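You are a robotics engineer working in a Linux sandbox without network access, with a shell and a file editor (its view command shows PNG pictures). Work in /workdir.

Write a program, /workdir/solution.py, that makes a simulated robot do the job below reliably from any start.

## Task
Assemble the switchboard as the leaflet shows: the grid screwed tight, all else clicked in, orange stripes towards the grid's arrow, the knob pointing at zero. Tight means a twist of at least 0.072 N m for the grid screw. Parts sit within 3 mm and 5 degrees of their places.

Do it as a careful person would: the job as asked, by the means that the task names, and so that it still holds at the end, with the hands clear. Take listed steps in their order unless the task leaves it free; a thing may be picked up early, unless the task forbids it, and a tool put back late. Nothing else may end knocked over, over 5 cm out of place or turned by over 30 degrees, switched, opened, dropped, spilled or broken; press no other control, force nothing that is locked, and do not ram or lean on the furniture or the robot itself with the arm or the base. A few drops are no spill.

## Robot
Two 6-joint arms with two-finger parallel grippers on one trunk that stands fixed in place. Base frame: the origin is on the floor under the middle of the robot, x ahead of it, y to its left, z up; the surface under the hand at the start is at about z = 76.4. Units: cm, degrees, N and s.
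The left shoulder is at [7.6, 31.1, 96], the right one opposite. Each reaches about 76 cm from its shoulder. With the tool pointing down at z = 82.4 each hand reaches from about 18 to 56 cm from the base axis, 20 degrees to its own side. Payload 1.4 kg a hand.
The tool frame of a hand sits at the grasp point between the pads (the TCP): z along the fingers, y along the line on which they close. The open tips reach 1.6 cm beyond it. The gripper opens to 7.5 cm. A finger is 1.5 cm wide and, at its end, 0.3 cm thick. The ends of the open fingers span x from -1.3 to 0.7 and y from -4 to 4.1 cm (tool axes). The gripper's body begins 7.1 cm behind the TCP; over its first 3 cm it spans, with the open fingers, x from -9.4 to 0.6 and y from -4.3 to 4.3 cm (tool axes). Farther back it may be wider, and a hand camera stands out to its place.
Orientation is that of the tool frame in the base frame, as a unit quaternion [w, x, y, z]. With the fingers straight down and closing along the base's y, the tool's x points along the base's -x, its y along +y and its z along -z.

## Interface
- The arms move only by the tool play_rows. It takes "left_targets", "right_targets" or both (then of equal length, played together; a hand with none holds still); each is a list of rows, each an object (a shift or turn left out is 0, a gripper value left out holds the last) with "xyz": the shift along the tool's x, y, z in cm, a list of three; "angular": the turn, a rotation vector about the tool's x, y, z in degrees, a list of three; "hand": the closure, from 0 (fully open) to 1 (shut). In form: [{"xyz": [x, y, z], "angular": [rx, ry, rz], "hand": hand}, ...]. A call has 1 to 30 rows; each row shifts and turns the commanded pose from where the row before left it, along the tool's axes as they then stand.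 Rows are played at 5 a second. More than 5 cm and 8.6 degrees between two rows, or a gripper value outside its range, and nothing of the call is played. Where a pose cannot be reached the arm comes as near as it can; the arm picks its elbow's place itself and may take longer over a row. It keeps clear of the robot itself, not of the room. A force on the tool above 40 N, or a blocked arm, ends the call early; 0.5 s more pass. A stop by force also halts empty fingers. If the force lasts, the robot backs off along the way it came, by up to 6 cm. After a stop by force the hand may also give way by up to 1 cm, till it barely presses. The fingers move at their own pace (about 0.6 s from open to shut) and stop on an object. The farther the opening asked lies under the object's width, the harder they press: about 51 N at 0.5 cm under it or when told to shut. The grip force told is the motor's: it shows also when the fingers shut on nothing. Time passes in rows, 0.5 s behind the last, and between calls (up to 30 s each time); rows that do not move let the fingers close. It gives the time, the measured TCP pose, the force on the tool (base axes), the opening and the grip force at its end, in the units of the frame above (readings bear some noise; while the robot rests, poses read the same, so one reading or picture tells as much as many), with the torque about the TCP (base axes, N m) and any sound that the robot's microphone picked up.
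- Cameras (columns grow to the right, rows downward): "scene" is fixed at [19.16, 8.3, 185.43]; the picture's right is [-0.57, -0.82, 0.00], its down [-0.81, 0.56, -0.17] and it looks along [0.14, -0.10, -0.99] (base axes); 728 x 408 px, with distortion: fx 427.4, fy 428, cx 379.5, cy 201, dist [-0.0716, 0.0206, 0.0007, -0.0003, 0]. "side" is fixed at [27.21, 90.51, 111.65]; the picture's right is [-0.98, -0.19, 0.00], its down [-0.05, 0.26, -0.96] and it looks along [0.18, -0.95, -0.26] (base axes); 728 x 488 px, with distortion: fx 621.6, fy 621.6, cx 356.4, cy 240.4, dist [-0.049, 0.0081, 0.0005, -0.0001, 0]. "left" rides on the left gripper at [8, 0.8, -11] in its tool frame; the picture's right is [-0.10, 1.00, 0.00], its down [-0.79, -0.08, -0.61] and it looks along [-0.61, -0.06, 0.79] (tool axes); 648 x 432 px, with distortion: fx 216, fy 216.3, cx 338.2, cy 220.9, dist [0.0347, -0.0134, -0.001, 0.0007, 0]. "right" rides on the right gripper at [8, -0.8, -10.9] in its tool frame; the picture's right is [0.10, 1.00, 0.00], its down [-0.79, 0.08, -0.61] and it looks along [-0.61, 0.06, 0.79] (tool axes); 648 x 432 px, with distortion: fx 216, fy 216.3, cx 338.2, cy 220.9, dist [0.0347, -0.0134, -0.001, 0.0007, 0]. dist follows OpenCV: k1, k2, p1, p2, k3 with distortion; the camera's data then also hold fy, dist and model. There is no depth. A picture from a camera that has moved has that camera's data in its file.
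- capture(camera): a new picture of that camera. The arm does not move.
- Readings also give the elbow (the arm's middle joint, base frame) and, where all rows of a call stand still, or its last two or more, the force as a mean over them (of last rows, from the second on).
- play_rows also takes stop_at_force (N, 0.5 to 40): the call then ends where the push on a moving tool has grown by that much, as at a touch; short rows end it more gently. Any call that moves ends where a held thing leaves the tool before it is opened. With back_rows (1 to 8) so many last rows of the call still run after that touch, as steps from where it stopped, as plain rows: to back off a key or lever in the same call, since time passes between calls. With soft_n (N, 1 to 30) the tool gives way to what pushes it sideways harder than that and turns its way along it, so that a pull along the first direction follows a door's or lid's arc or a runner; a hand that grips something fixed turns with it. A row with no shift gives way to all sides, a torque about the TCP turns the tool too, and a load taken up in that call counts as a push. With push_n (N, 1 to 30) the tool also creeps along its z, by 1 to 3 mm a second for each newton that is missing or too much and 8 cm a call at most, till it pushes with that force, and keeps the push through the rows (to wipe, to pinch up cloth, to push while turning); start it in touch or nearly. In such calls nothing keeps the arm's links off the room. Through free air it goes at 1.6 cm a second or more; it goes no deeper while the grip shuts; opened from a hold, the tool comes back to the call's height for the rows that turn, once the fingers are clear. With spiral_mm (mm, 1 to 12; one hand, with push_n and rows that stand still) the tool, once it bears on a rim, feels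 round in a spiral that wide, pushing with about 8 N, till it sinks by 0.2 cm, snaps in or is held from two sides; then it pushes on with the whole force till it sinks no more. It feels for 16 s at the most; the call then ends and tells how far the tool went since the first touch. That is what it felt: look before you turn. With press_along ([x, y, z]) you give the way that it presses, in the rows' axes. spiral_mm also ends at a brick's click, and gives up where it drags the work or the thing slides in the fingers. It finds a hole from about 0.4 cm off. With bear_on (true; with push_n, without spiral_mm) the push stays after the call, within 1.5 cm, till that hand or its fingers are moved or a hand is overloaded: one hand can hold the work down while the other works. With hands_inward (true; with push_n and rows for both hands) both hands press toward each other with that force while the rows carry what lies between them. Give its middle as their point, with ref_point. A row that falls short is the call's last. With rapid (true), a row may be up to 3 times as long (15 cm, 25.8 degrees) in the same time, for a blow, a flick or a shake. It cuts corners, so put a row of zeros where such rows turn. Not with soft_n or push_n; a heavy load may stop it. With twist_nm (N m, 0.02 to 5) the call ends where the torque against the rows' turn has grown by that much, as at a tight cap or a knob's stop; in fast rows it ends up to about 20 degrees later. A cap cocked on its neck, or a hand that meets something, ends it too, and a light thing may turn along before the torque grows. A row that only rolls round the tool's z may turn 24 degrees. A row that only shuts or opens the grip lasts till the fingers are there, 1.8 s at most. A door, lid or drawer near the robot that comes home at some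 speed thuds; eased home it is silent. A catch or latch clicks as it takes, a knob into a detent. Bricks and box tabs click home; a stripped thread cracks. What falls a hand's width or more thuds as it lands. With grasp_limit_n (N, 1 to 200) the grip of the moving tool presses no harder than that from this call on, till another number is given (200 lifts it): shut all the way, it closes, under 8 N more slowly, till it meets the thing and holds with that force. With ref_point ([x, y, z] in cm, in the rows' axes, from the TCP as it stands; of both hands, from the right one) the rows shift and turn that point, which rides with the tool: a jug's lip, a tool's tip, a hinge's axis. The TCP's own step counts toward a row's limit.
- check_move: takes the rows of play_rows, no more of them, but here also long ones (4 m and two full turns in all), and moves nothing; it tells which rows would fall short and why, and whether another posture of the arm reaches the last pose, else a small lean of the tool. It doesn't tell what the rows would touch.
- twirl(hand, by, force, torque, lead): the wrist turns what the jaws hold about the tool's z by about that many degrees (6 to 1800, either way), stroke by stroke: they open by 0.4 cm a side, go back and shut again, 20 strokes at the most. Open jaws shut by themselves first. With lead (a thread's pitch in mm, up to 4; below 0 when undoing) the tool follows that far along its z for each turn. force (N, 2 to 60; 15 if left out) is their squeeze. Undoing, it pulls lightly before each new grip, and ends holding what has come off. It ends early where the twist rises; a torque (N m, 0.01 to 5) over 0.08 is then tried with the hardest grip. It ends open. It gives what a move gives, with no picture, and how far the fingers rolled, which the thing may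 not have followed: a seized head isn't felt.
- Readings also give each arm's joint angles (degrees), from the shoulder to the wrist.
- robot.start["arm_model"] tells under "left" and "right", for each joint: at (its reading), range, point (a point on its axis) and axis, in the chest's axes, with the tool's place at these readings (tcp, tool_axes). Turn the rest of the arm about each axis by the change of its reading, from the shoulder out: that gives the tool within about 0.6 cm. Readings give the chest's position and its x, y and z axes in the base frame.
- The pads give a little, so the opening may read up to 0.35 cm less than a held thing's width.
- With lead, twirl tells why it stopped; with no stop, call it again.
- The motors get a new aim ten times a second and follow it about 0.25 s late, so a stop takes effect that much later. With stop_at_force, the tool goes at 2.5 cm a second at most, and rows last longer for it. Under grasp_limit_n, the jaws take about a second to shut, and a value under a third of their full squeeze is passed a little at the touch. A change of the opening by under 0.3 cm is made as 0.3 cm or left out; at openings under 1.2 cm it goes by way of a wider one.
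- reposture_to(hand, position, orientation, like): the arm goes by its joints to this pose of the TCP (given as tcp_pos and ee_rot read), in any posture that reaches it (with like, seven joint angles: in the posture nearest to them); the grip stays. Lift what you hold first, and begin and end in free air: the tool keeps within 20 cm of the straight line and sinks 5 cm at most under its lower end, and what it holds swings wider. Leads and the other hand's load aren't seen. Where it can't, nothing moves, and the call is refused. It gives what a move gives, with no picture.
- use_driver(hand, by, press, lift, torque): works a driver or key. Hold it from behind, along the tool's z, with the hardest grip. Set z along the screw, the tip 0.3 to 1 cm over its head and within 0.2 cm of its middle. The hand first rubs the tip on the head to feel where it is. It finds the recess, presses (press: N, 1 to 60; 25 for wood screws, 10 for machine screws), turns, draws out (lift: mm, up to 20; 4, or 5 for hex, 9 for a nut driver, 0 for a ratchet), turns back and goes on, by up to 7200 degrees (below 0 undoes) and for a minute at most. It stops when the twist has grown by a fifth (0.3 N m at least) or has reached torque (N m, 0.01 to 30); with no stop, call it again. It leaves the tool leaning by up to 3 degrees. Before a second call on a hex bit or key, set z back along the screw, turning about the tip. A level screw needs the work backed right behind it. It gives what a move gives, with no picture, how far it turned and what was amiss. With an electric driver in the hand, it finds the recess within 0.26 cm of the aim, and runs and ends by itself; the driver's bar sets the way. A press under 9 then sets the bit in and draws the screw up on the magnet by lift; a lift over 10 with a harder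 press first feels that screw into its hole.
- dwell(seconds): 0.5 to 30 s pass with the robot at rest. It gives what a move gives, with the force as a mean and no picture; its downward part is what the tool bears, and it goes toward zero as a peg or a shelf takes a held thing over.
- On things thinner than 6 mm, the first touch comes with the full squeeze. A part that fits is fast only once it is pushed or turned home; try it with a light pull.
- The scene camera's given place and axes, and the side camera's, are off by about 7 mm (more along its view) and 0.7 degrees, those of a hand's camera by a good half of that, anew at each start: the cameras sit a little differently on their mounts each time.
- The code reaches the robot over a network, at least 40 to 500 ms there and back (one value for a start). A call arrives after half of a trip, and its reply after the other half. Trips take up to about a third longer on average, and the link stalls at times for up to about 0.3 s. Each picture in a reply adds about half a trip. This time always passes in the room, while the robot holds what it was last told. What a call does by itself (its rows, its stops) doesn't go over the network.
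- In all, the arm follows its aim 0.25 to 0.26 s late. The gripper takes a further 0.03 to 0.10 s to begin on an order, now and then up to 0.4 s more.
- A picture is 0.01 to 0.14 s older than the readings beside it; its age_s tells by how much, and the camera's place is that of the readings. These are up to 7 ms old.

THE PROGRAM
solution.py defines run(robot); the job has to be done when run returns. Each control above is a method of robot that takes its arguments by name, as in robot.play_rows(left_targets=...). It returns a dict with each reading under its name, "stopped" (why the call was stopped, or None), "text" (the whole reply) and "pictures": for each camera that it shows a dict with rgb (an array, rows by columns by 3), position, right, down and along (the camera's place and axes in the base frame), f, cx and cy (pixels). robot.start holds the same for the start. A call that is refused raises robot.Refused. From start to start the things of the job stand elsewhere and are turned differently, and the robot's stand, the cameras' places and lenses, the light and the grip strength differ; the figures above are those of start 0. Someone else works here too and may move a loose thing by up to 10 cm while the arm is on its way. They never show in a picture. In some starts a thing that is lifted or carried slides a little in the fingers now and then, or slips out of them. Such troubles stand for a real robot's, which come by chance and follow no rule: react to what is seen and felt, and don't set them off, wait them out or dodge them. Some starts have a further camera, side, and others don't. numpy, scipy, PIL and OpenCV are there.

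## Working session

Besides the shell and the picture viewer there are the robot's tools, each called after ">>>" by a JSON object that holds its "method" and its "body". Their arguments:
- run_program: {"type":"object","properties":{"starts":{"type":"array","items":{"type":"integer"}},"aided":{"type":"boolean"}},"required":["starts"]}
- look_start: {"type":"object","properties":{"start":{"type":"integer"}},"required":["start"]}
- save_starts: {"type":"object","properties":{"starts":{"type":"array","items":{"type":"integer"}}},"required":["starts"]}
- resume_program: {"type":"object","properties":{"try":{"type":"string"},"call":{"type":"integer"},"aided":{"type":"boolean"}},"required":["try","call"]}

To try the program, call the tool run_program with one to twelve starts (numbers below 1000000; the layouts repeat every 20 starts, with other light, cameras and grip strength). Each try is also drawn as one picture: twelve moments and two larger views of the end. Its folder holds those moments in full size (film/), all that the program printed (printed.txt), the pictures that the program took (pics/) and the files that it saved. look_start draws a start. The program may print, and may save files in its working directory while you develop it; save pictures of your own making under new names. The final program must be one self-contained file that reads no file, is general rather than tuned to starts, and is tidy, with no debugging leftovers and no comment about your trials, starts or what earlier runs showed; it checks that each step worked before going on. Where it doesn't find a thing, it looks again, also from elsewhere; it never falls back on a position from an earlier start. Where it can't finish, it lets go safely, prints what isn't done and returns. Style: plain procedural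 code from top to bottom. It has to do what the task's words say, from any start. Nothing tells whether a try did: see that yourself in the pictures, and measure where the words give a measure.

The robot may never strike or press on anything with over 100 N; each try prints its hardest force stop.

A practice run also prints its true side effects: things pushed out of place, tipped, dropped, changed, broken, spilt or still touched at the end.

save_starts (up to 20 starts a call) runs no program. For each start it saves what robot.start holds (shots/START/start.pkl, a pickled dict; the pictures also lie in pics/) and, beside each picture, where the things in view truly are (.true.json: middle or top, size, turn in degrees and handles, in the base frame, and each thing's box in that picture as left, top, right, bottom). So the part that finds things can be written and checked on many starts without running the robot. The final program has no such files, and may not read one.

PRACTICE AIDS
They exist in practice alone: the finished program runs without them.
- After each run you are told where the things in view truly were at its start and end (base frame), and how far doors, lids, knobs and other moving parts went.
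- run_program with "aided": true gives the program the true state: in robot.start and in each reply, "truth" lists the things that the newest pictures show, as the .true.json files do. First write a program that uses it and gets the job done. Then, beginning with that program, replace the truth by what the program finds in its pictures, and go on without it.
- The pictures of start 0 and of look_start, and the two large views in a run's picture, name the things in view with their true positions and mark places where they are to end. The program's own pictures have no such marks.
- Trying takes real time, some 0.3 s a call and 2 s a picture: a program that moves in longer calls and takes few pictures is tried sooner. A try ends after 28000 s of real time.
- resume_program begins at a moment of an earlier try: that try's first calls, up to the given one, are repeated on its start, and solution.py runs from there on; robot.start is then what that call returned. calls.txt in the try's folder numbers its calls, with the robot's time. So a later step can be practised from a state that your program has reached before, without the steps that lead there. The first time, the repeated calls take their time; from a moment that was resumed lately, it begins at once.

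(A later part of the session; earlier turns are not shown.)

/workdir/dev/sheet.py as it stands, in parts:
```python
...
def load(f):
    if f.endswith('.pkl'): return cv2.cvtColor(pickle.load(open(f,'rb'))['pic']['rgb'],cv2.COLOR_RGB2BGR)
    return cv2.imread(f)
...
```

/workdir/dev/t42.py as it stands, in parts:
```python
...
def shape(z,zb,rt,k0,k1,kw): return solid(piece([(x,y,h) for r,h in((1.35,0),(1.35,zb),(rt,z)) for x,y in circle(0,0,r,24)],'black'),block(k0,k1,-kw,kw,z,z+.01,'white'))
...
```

View /workdir/v/t.png

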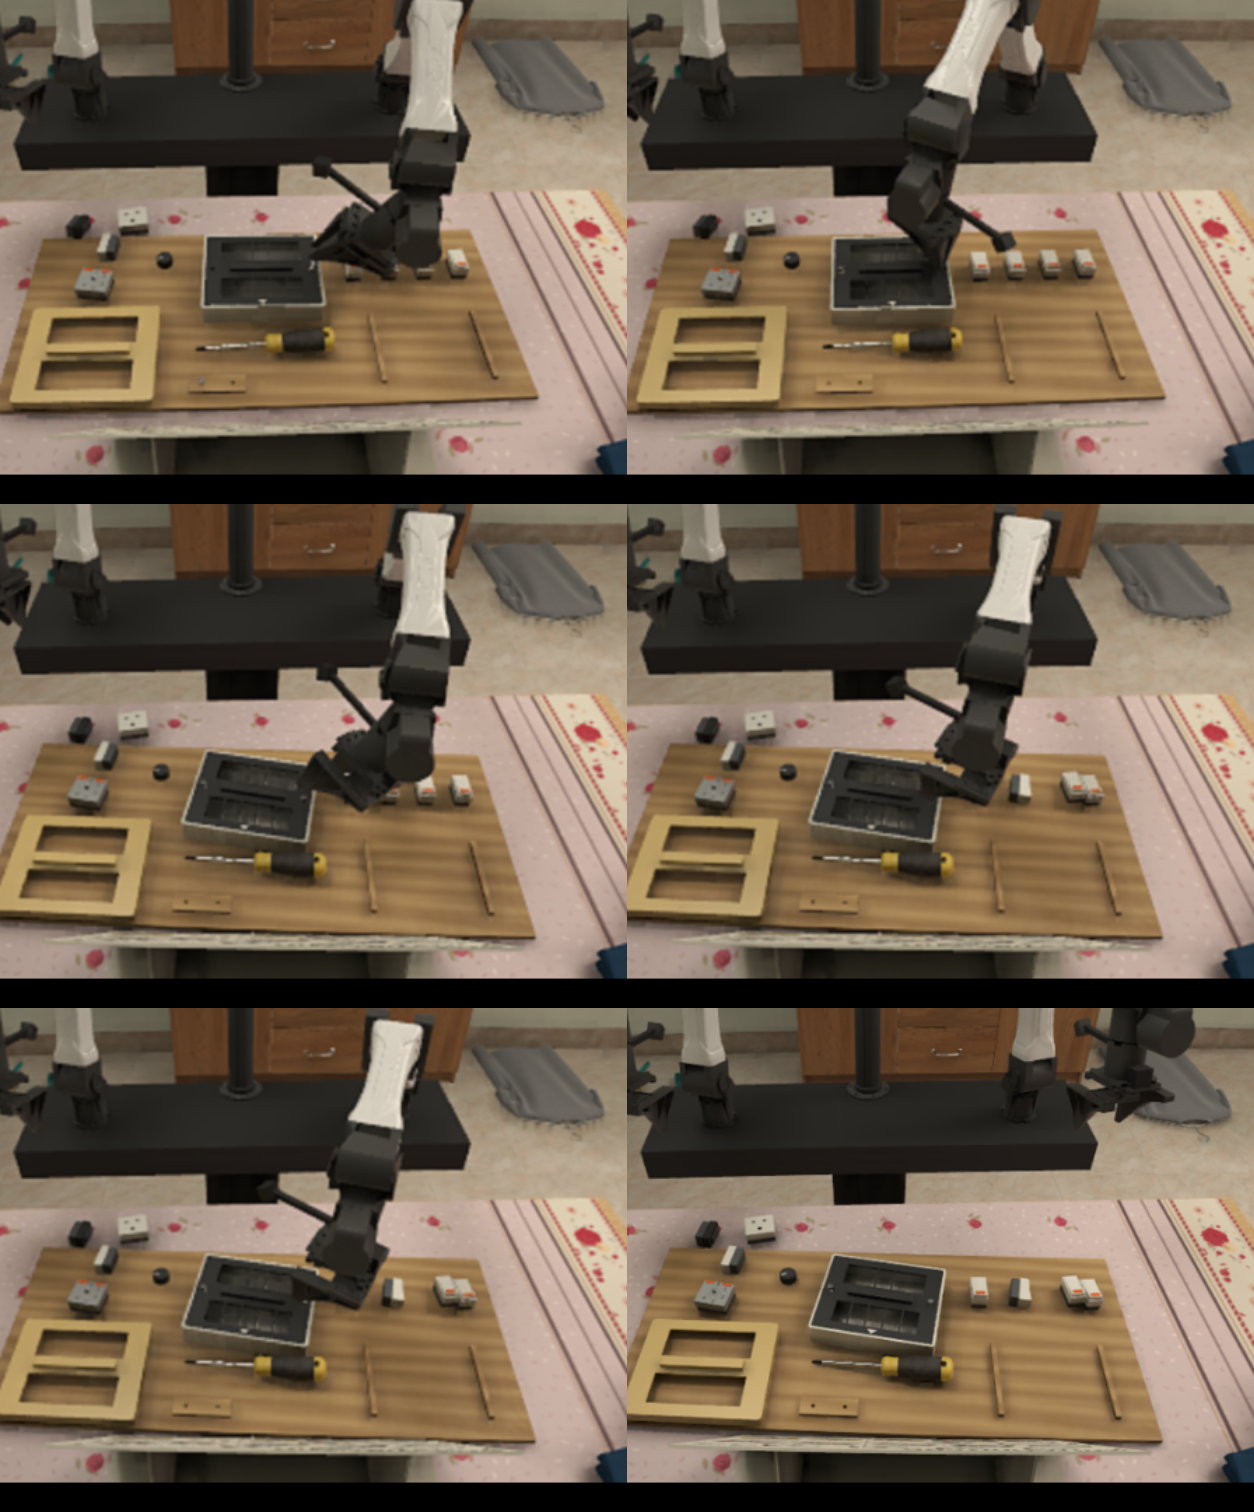

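```bash
cd /workdir; cat > dev/pv.py <<'EOF'
import sys,cv2,glob,json,numpy as np
d=sys.argv[1]; t0,t1=float(sys.argv[2]),float(sys.argv[3]); step=int(sys.argv[4]) if len(sys.argv)>4 else 1
crop=[int(v) for v in sys.argv[5].split(',')] if len(sys.argv)>5 else [0,0,648,432]; s=float(sys.argv[6]) if len(sys.argv)>6 else .6
caps=[(int(l.split()[0]),float(l.split()[1])) for l in open(d+'/calls.txt') if 'capture' in l]
fs=sorted([f for f in glob.glob(d+'/pics/*.png') if '/000_' not in f],key=lambda f:int(f.split('/')[-1].split('_')[0]))
print(len(caps),len(fs))
ims=[]
for (c,t),f in [x for x in zip(caps,fs) if t0<=x[0][1]<=t1][::step]:
    im=cv2.imread(f)[crop[1]:crop[3],crop[0]:crop[2]]; im=(255*(im/255)**.75).astype('u1'); im=cv2.resize(im,None,fx=s,fy=s,interpolation=cv2.INTER_CUBIC if s>1 else cv2.INTER_AREA)
    j=json.load(open(f[:-3]+'json')); tx=f"c{c} {t:.0f}s {f.split('/')[-1][:-4]} {np.round(j['position']).astype(int).tolist()}"
    cv2.putText(im,tx,(3,14),0,.42,(0,0,0),3,cv2.LINE_AA); cv2.putText(im,tx,(3,14),0,.42,(0,255,255),1,cv2.LINE_AA); ims.append(im)
cols=max(1,1560//ims[0].shape[1])
while len(ims)%cols: ims.append(0*ims[0])
cv2.imwrite('/workdir/v/t.png',np.vstack([np.hstack(ims[i:i+cols]) for i in range(0,len(ims),cols)]))
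EOF
python3 dev/pv.py runs/054_start209 385 680
```

```text
182 182
```

View /workdir/v/t.png

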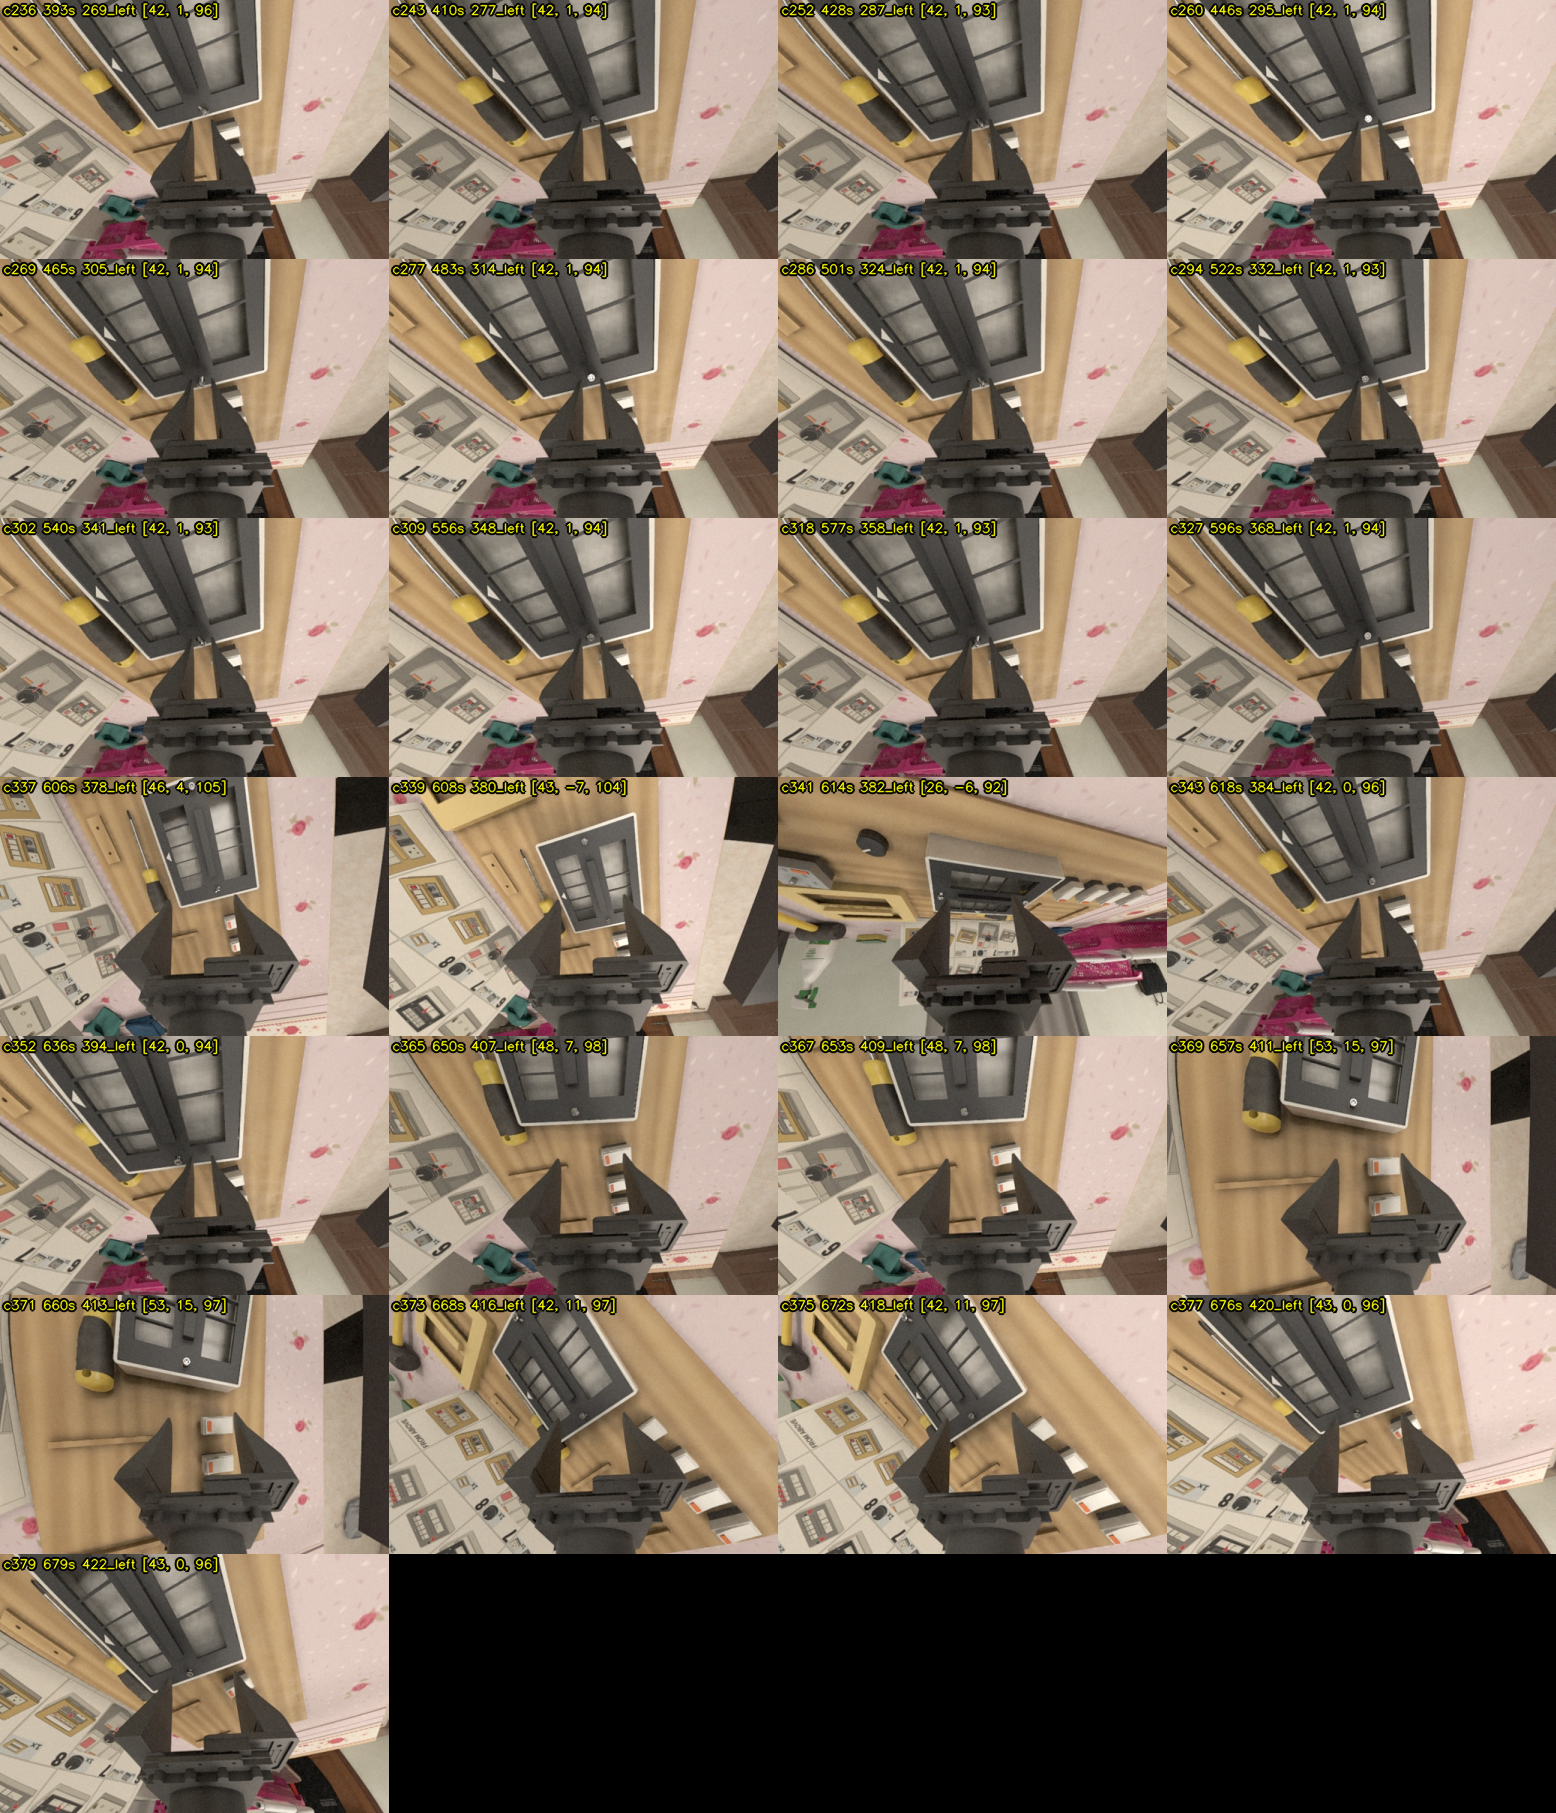

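```bash
cd /workdir; python3 dev/pv.py runs/054_start209 385 640 1 290,160,390,240 3.8; ./fn turn_stroke screw_grip > /dev/null
```

```text
182 182
```

View /workdir/v/t.png

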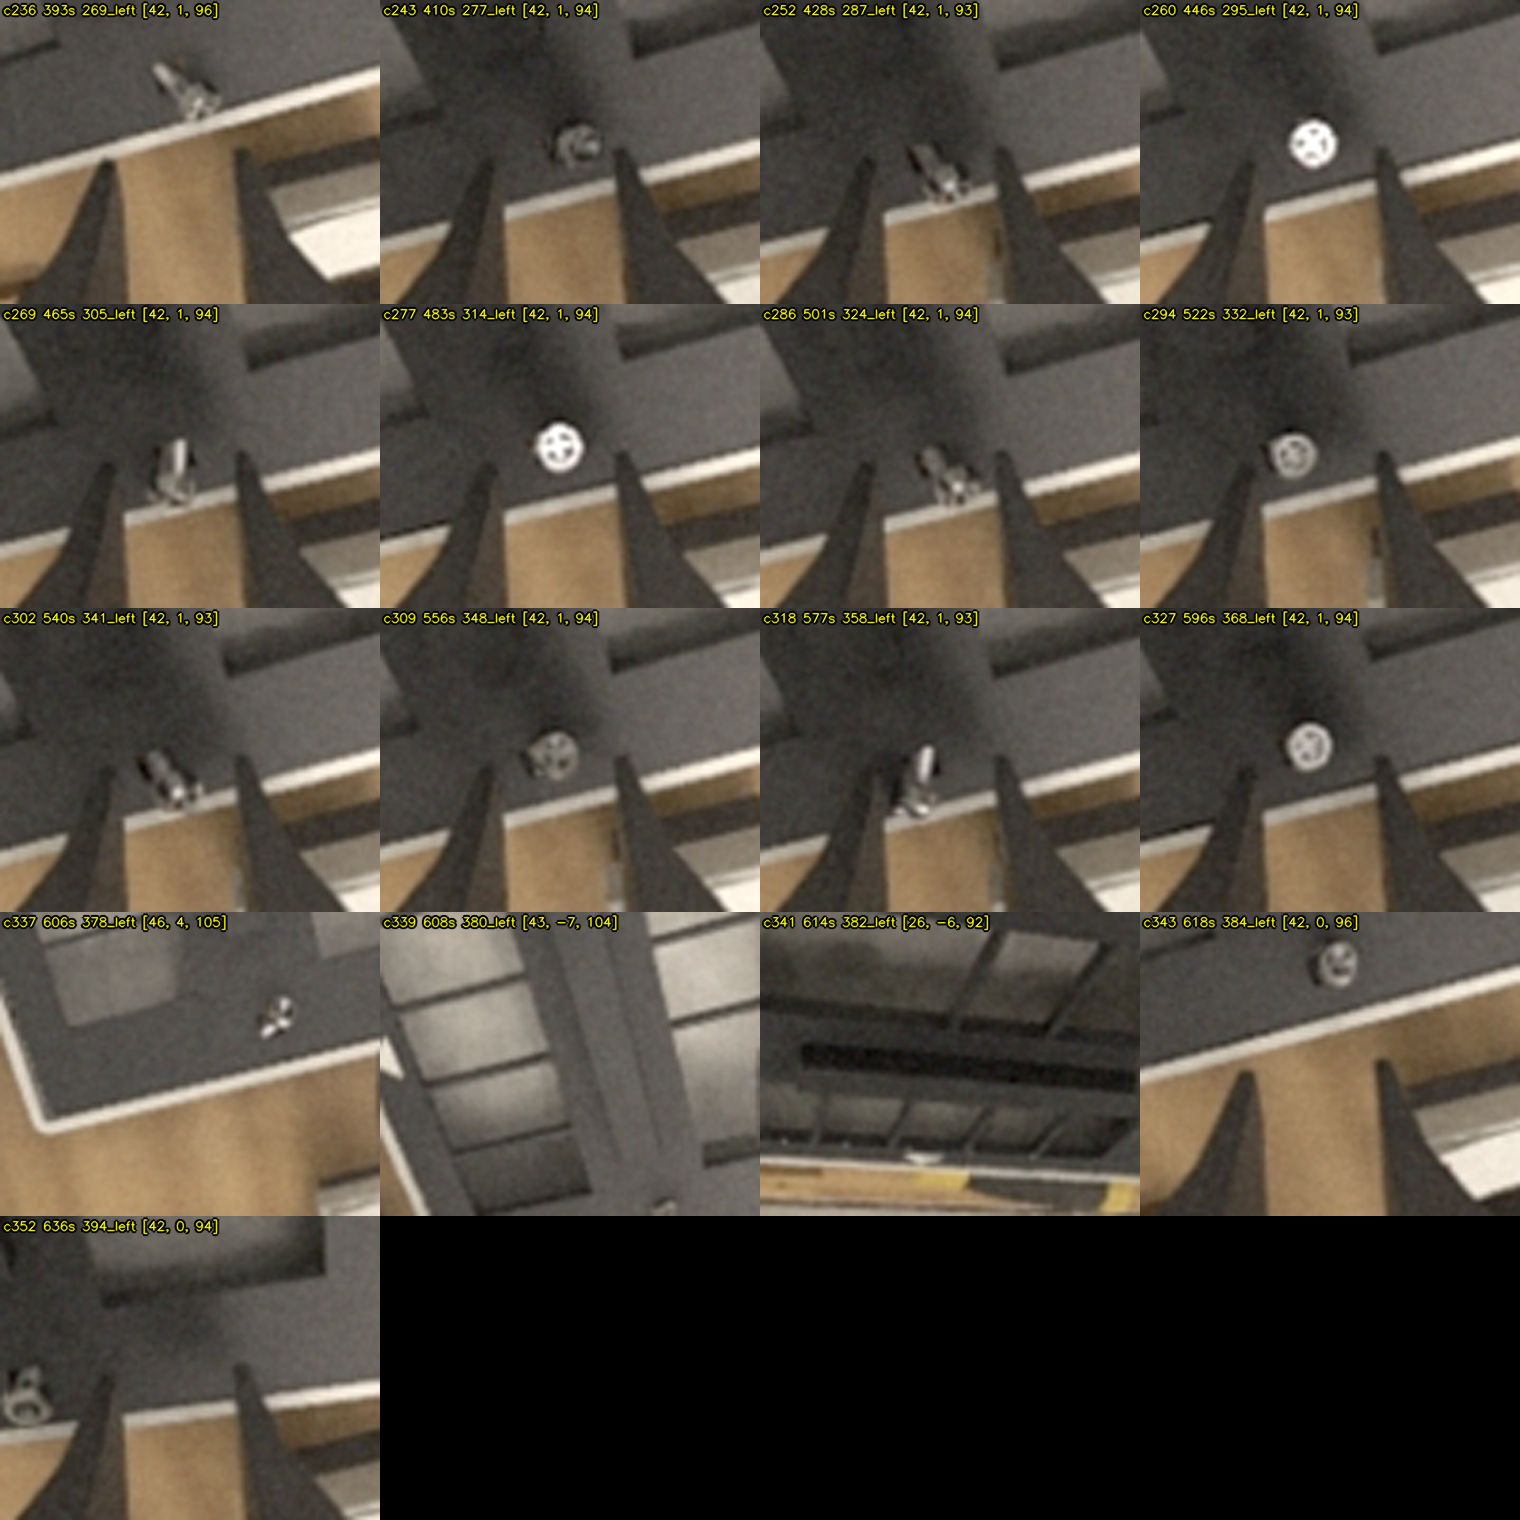

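```bash
cd /workdir; python3 dev/pv.py runs/054_start209 680 860 2 0,0,648,432 .48; cp v/t.png v/t2.png;  awk '{printf "%s:%s%s ", $1,$2,($4=="capture"?"C":($4=="play_rows"?"":$4))}' runs/054_start201/calls.txt | sed -E 's/\.[0-9]//g' | cut -c500-6000; python3 dev/pv.py runs/054_start201 200 560 2 0,0,648,432 .48
```

```text
182 182
3 77:134 78:136 79:138 80:138C 81:140 82:140C 83:143 84:143C 85:149 86:153 87:153C 88:161 89:161C 90:163 91:163C 92:166 93:166 94:167 95:168 96:170 97:176 98:178 99:178C 100:180 101:181 102:183 103:183 104:184 105:185 106:185C 107:187 108:188 109:188C 110:189 111:190 112:191 113:192 114:194 115:196 116:197 117:202 118:206 119:206C 120:208 121:208C 122:219 123:219C 124:220 125:220C 126:222 127:222 128:223 129:224 130:225 131:227 132:231 133:231C 134:233 135:234 136:235 137:237 138:241 139:244 140:244C 141:248 142:248C 143:257 144:258C 145:259 146:259C 147:261 148:262 149:263 150:265 151:265 152:267 153:268 154:268C 155:270 156:272 157:272 158:274 159:276 160:276C 161:279 162:279C 163:296 164:296C 165:298 166:298C 167:300 168:301 169:302 170:304 171:305 172:306 173:310 174:310C 175:312 176:313 177:314 178:316 179:318 180:318C 181:322 182:322C 183:337 184:337C 185:339 186:339C 187:341 188:342 189:342 190:345 191:346 192:347 193:350 194:350C 195:352 196:353 197:354 198:356 199:359 200:359C 201:362 202:362C 203:381 204:383 205:383C 206:385 207:385C 208:387 209:387 210:388 211:390 212:392 213:393 214:399 215:399C 216:401 217:402 218:403 219:404 220:407 221:407C 222:409 223:409C 224:422 225:422C 226:423 227:424C 228:426 229:427 230:429 231:433 232:433C 233:435 234:436 235:438 236:439 237:440 238:440C 239:442 240:442 241:443C 242:444 243:445 244:445C 245:447 246:448 247:449 248:451 249:452 250:453 251:454 252:456 253:462 254:464 255:464C 256:465 257:466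 258:468 259:477 260:478 261:484 262:484C 263:485 264:486 265:487 266:488 267:495 268:496 269:502 270:502C 271:503 272:504 273:505 274:506 275:507 276:513 277:513 278:520 279:520C 280:521 281:522 282:523 283:524 284:532 285:533 286:539 287:539C 288:540 289:541 290:542 291:543 292:544 293:550 294:551 295:557 296:557C 297:558 298:559 299:559 300:560 301:562 302:570 303:571 304:577 305:577C 306:578 307:579 308:580 309:581 310:582 311:590 312:591 313:597 314:597C 315:598 316:599 317:599 318:600 319:601 320:608 321:609 322:615 323:615C 324:617 325:618 326:619 327:620 328:626 329:627 330:633 331:633C 332:634 333:635 334:636 335:636 336:638 337:644 338:645 339:651 340:651C 341:652 342:653 343:654 344:655 345:656 346:659 347:660 348:664 349:664C 350:665 351:666 352:667 353:668 354:676 355:677 356:679 357:679C 358:680 359:681 360:682 361:683 362:684 363:685 364:686 365:687 366:689 367:689C 368:690 369:691 370:692 371:693 372:700 373:701 374:707 375:707C 376:708 377:709 378:710 379:711 380:712 381:719 382:720 383:726 384:726C 385:727 386:728 387:729 388:730 389:731 390:737 391:738 392:744 393:744C 394:745 395:746 396:747 397:748 398:755 399:756 400:762 401:762C 402:763 403:764 404:765 405:766 406:767 407:773 408:774 409:780 410:780C 411:781 412:782 413:782 414:783 415:785 416:792 417:793 418:799 419:799C 420:801 421:801 422:802 423:803 424:804 425:810 426:811 427:817 428:817C 429:819 430:819 431:820 432:821 433:828 434:829 435:835 436:835C 437:836 438:837 439:838 440:839 441:844 442:845 443:851 444:851C 445:852 446:853 447:854 448:854 449:855 450:856 451:857 452:858 453:859 454:862 455:862C 456:864 457:864C 458:872 459:872C 460:876 461:876C 462:877 463:878 464:878 465:879 466:880 467:881 468:882 469:883 470:884 471:885 472:886 473:887 474:887C 475:890 476:890C 477:896 478:896C 479:899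 480:899C 481:909 482:909C 483:911 484:911C 485:916 486:919 487:919C 488:932 489:932C 490:935 491:935C 492:938 493:938C 494:941 495:941C 496:948 497:948C 498:951 499:951C 500:956 501:956C 502:958 503:958C 504:964 505:964C 506:970 507:973 508:973C 509:1007 510:1008C 511:1009 512:1011 513:1012C 514:1016 515:1016C 516:1020 517:1020C 518:1023 519:1023C 520:1030 521:1030C 522:1033 523:1033C 524:1036 525:1036C 526:1039 527:1039C 528:1045 529:1045C 530:1051 531:1051C 532:1054 533:1054C 534:1057 535:1057C 536:1064 537:1064C 538:1067 539:1067C 540:1077 541:1077C 542:1080 543:1080C 544:1084 545:1084C 546:1087 547:1087C 548:1093 549:1093C 550:1096 551:1096C 552:1106 553:1106C 554:1111 555:1111C 556:1146 557:1146C 558:1149 559:1149C 560:1153 561:1153C 562:1156 563:1156C 564:1162 565:1162C 566:1168 567:1168C 568:1199 569:1199C 570:1202 571:1202C 572:1205 573:1205C 574:1209 575:1209C 576:1215 577:1215C 578:1219 579:1219C 580:1228 581:1229C 582:1231 583:1231C 584:1235 585:1235C 586:1237 587:1237C 588:1244 589:1244C 590:1247 591:1247C 592:1251 593:1251C 594:1254 595:1254C 596:1259 597:1259C 598:1262 599:1262C 600:1266 601:1266C 602:1268 603:1268C 604:1273 605:1273C 606:1277 607:1277C 608:1280 609:1280C 610:1284 611:1284C 612:1291 613:1291C 614:1294 615:1294C 616:1304 617:1304C 618:1308 619:1308C 620:1311 621:1311C 622:1313 623:1313C 624:1321 625:1321C 626:1324 627:1324C 628:1327 629:1327C 630:1329 631:1329C 632:1336 633:1336C 634:1338 635:1338C 636:1346 637:1346C 638:1348 639:1348C 640:1353 641:1356 642:1356C 643:1369 644:1373 645:1373C 646:1376 647:1376C 648:1409 649:1409C 650:1410 651:1411 652:1412 653:1414 654:1415C 655:1420 656:1420C 657:1424 658:1424C 659:1427 660:1427C 661:1434 662:1434C 663:1438 664:1438C 665:1441 666:1441C 667:1444 668:1444C 669:1450 670:1450C 671:1453 672:1453C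 673:1487 674:1488C 675:1489 676:1490 677:1491 678:1493 679:1493C 680:1496 681:1497C 682:1500 683:1500C 684:1502 685:1502C 686:1508 687:1508C 688:1511 689:1511C 690:1519 691:1519C 692:1522 693:1522C 694:1529 695:1533 696:1533C 697:1547 698:1550 699:1550C 700:1554 701:1554C 702:1557 703:1557C 704:1560 705:1560C 706:1567 707:1567C 708:1570 709:1570C 710:1573 711:1573C 712:1576 713:1576C 714:1583 715:1583C 716:1586 717:1586C 
223 223
```

View /workdir/v/t2.png

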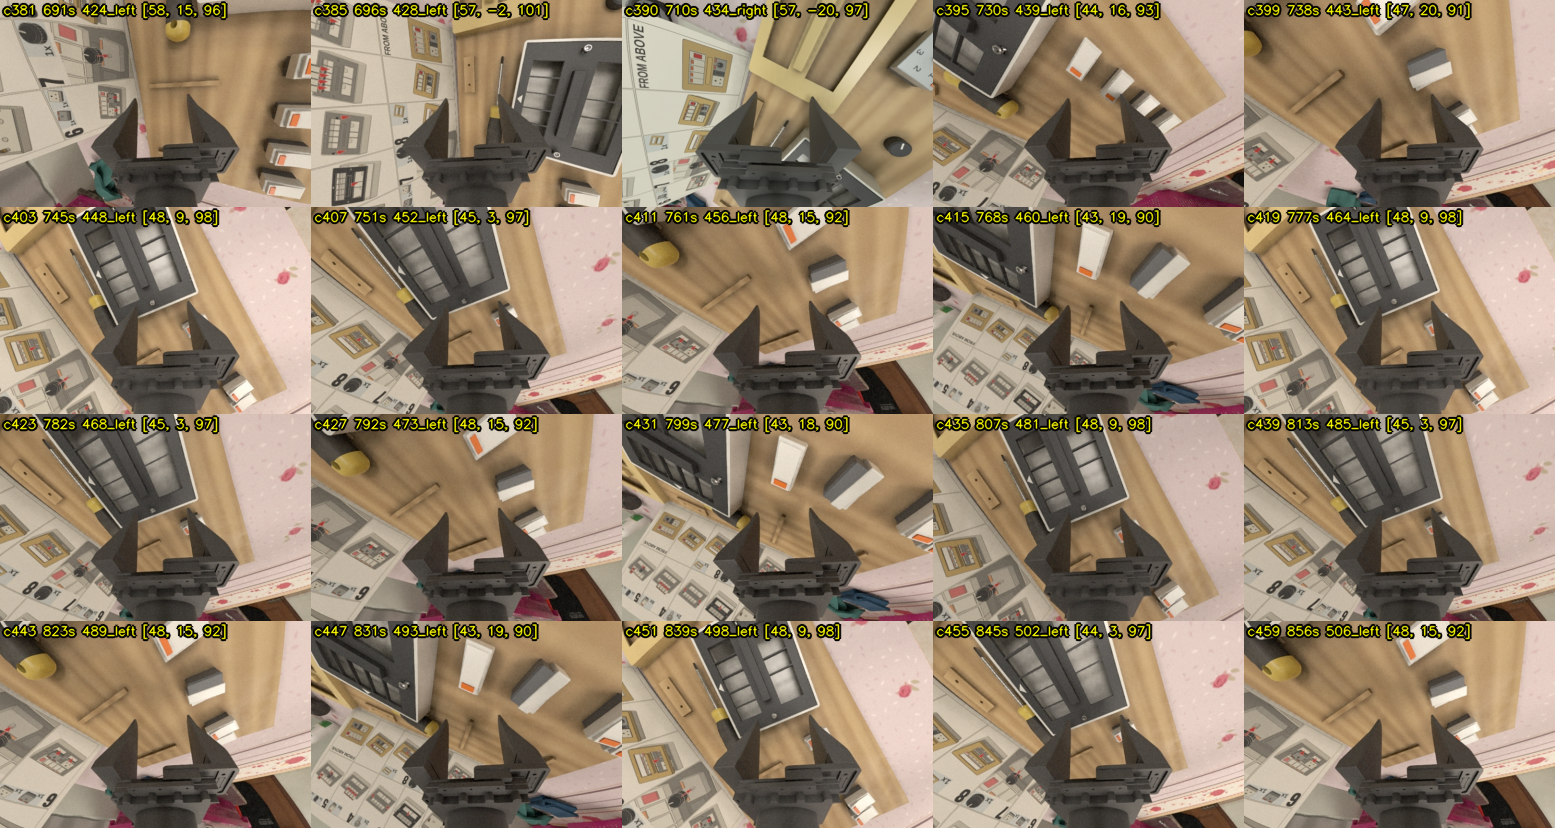

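View /workdir/v/t.png

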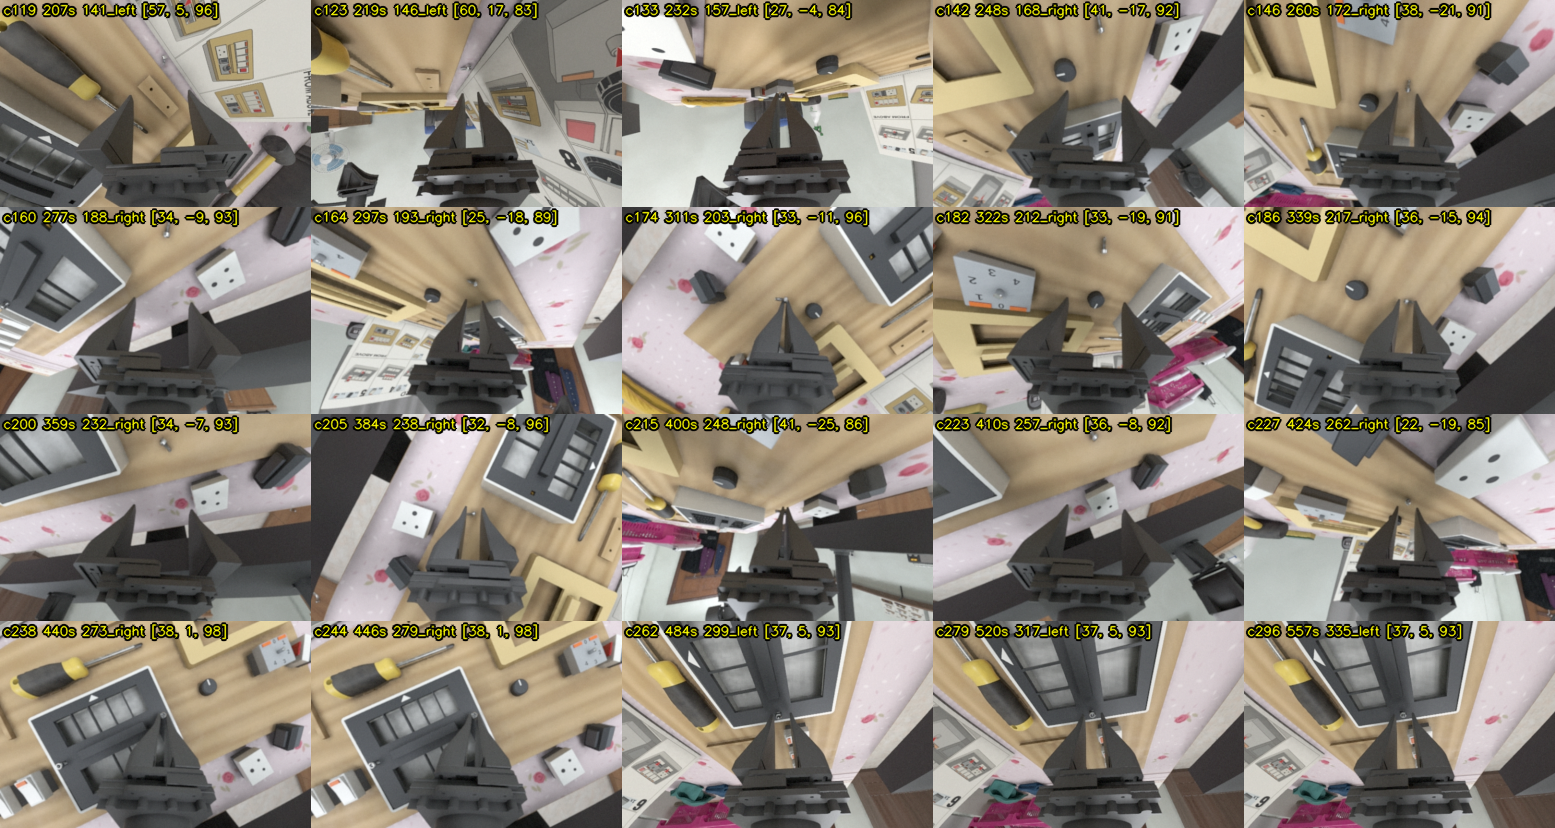

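```bash
cd /workdir; python3 dev/pv.py runs/054_start201 686 890 1 280,150,400,240 2.6; cp v/t.png v/t2.png; python3 dev/pv.py runs/054_start201 420 450 1 290,140,390,240 2.5;  python3 - <<'EOF'
import cv2,numpy as np
a,b=cv2.imread('/workdir/v/t.png'),cv2.imread('/workdir/v/t2.png'); W=max(a.shape[1],b.shape[1])
cv2.imwrite('/workdir/v/t.png',np.vstack([np.pad(i,((0,0),(0,W-i.shape[1]),(0,0))) for i in (a,b)]))
EOF
```

```text
223 223
223 223
```

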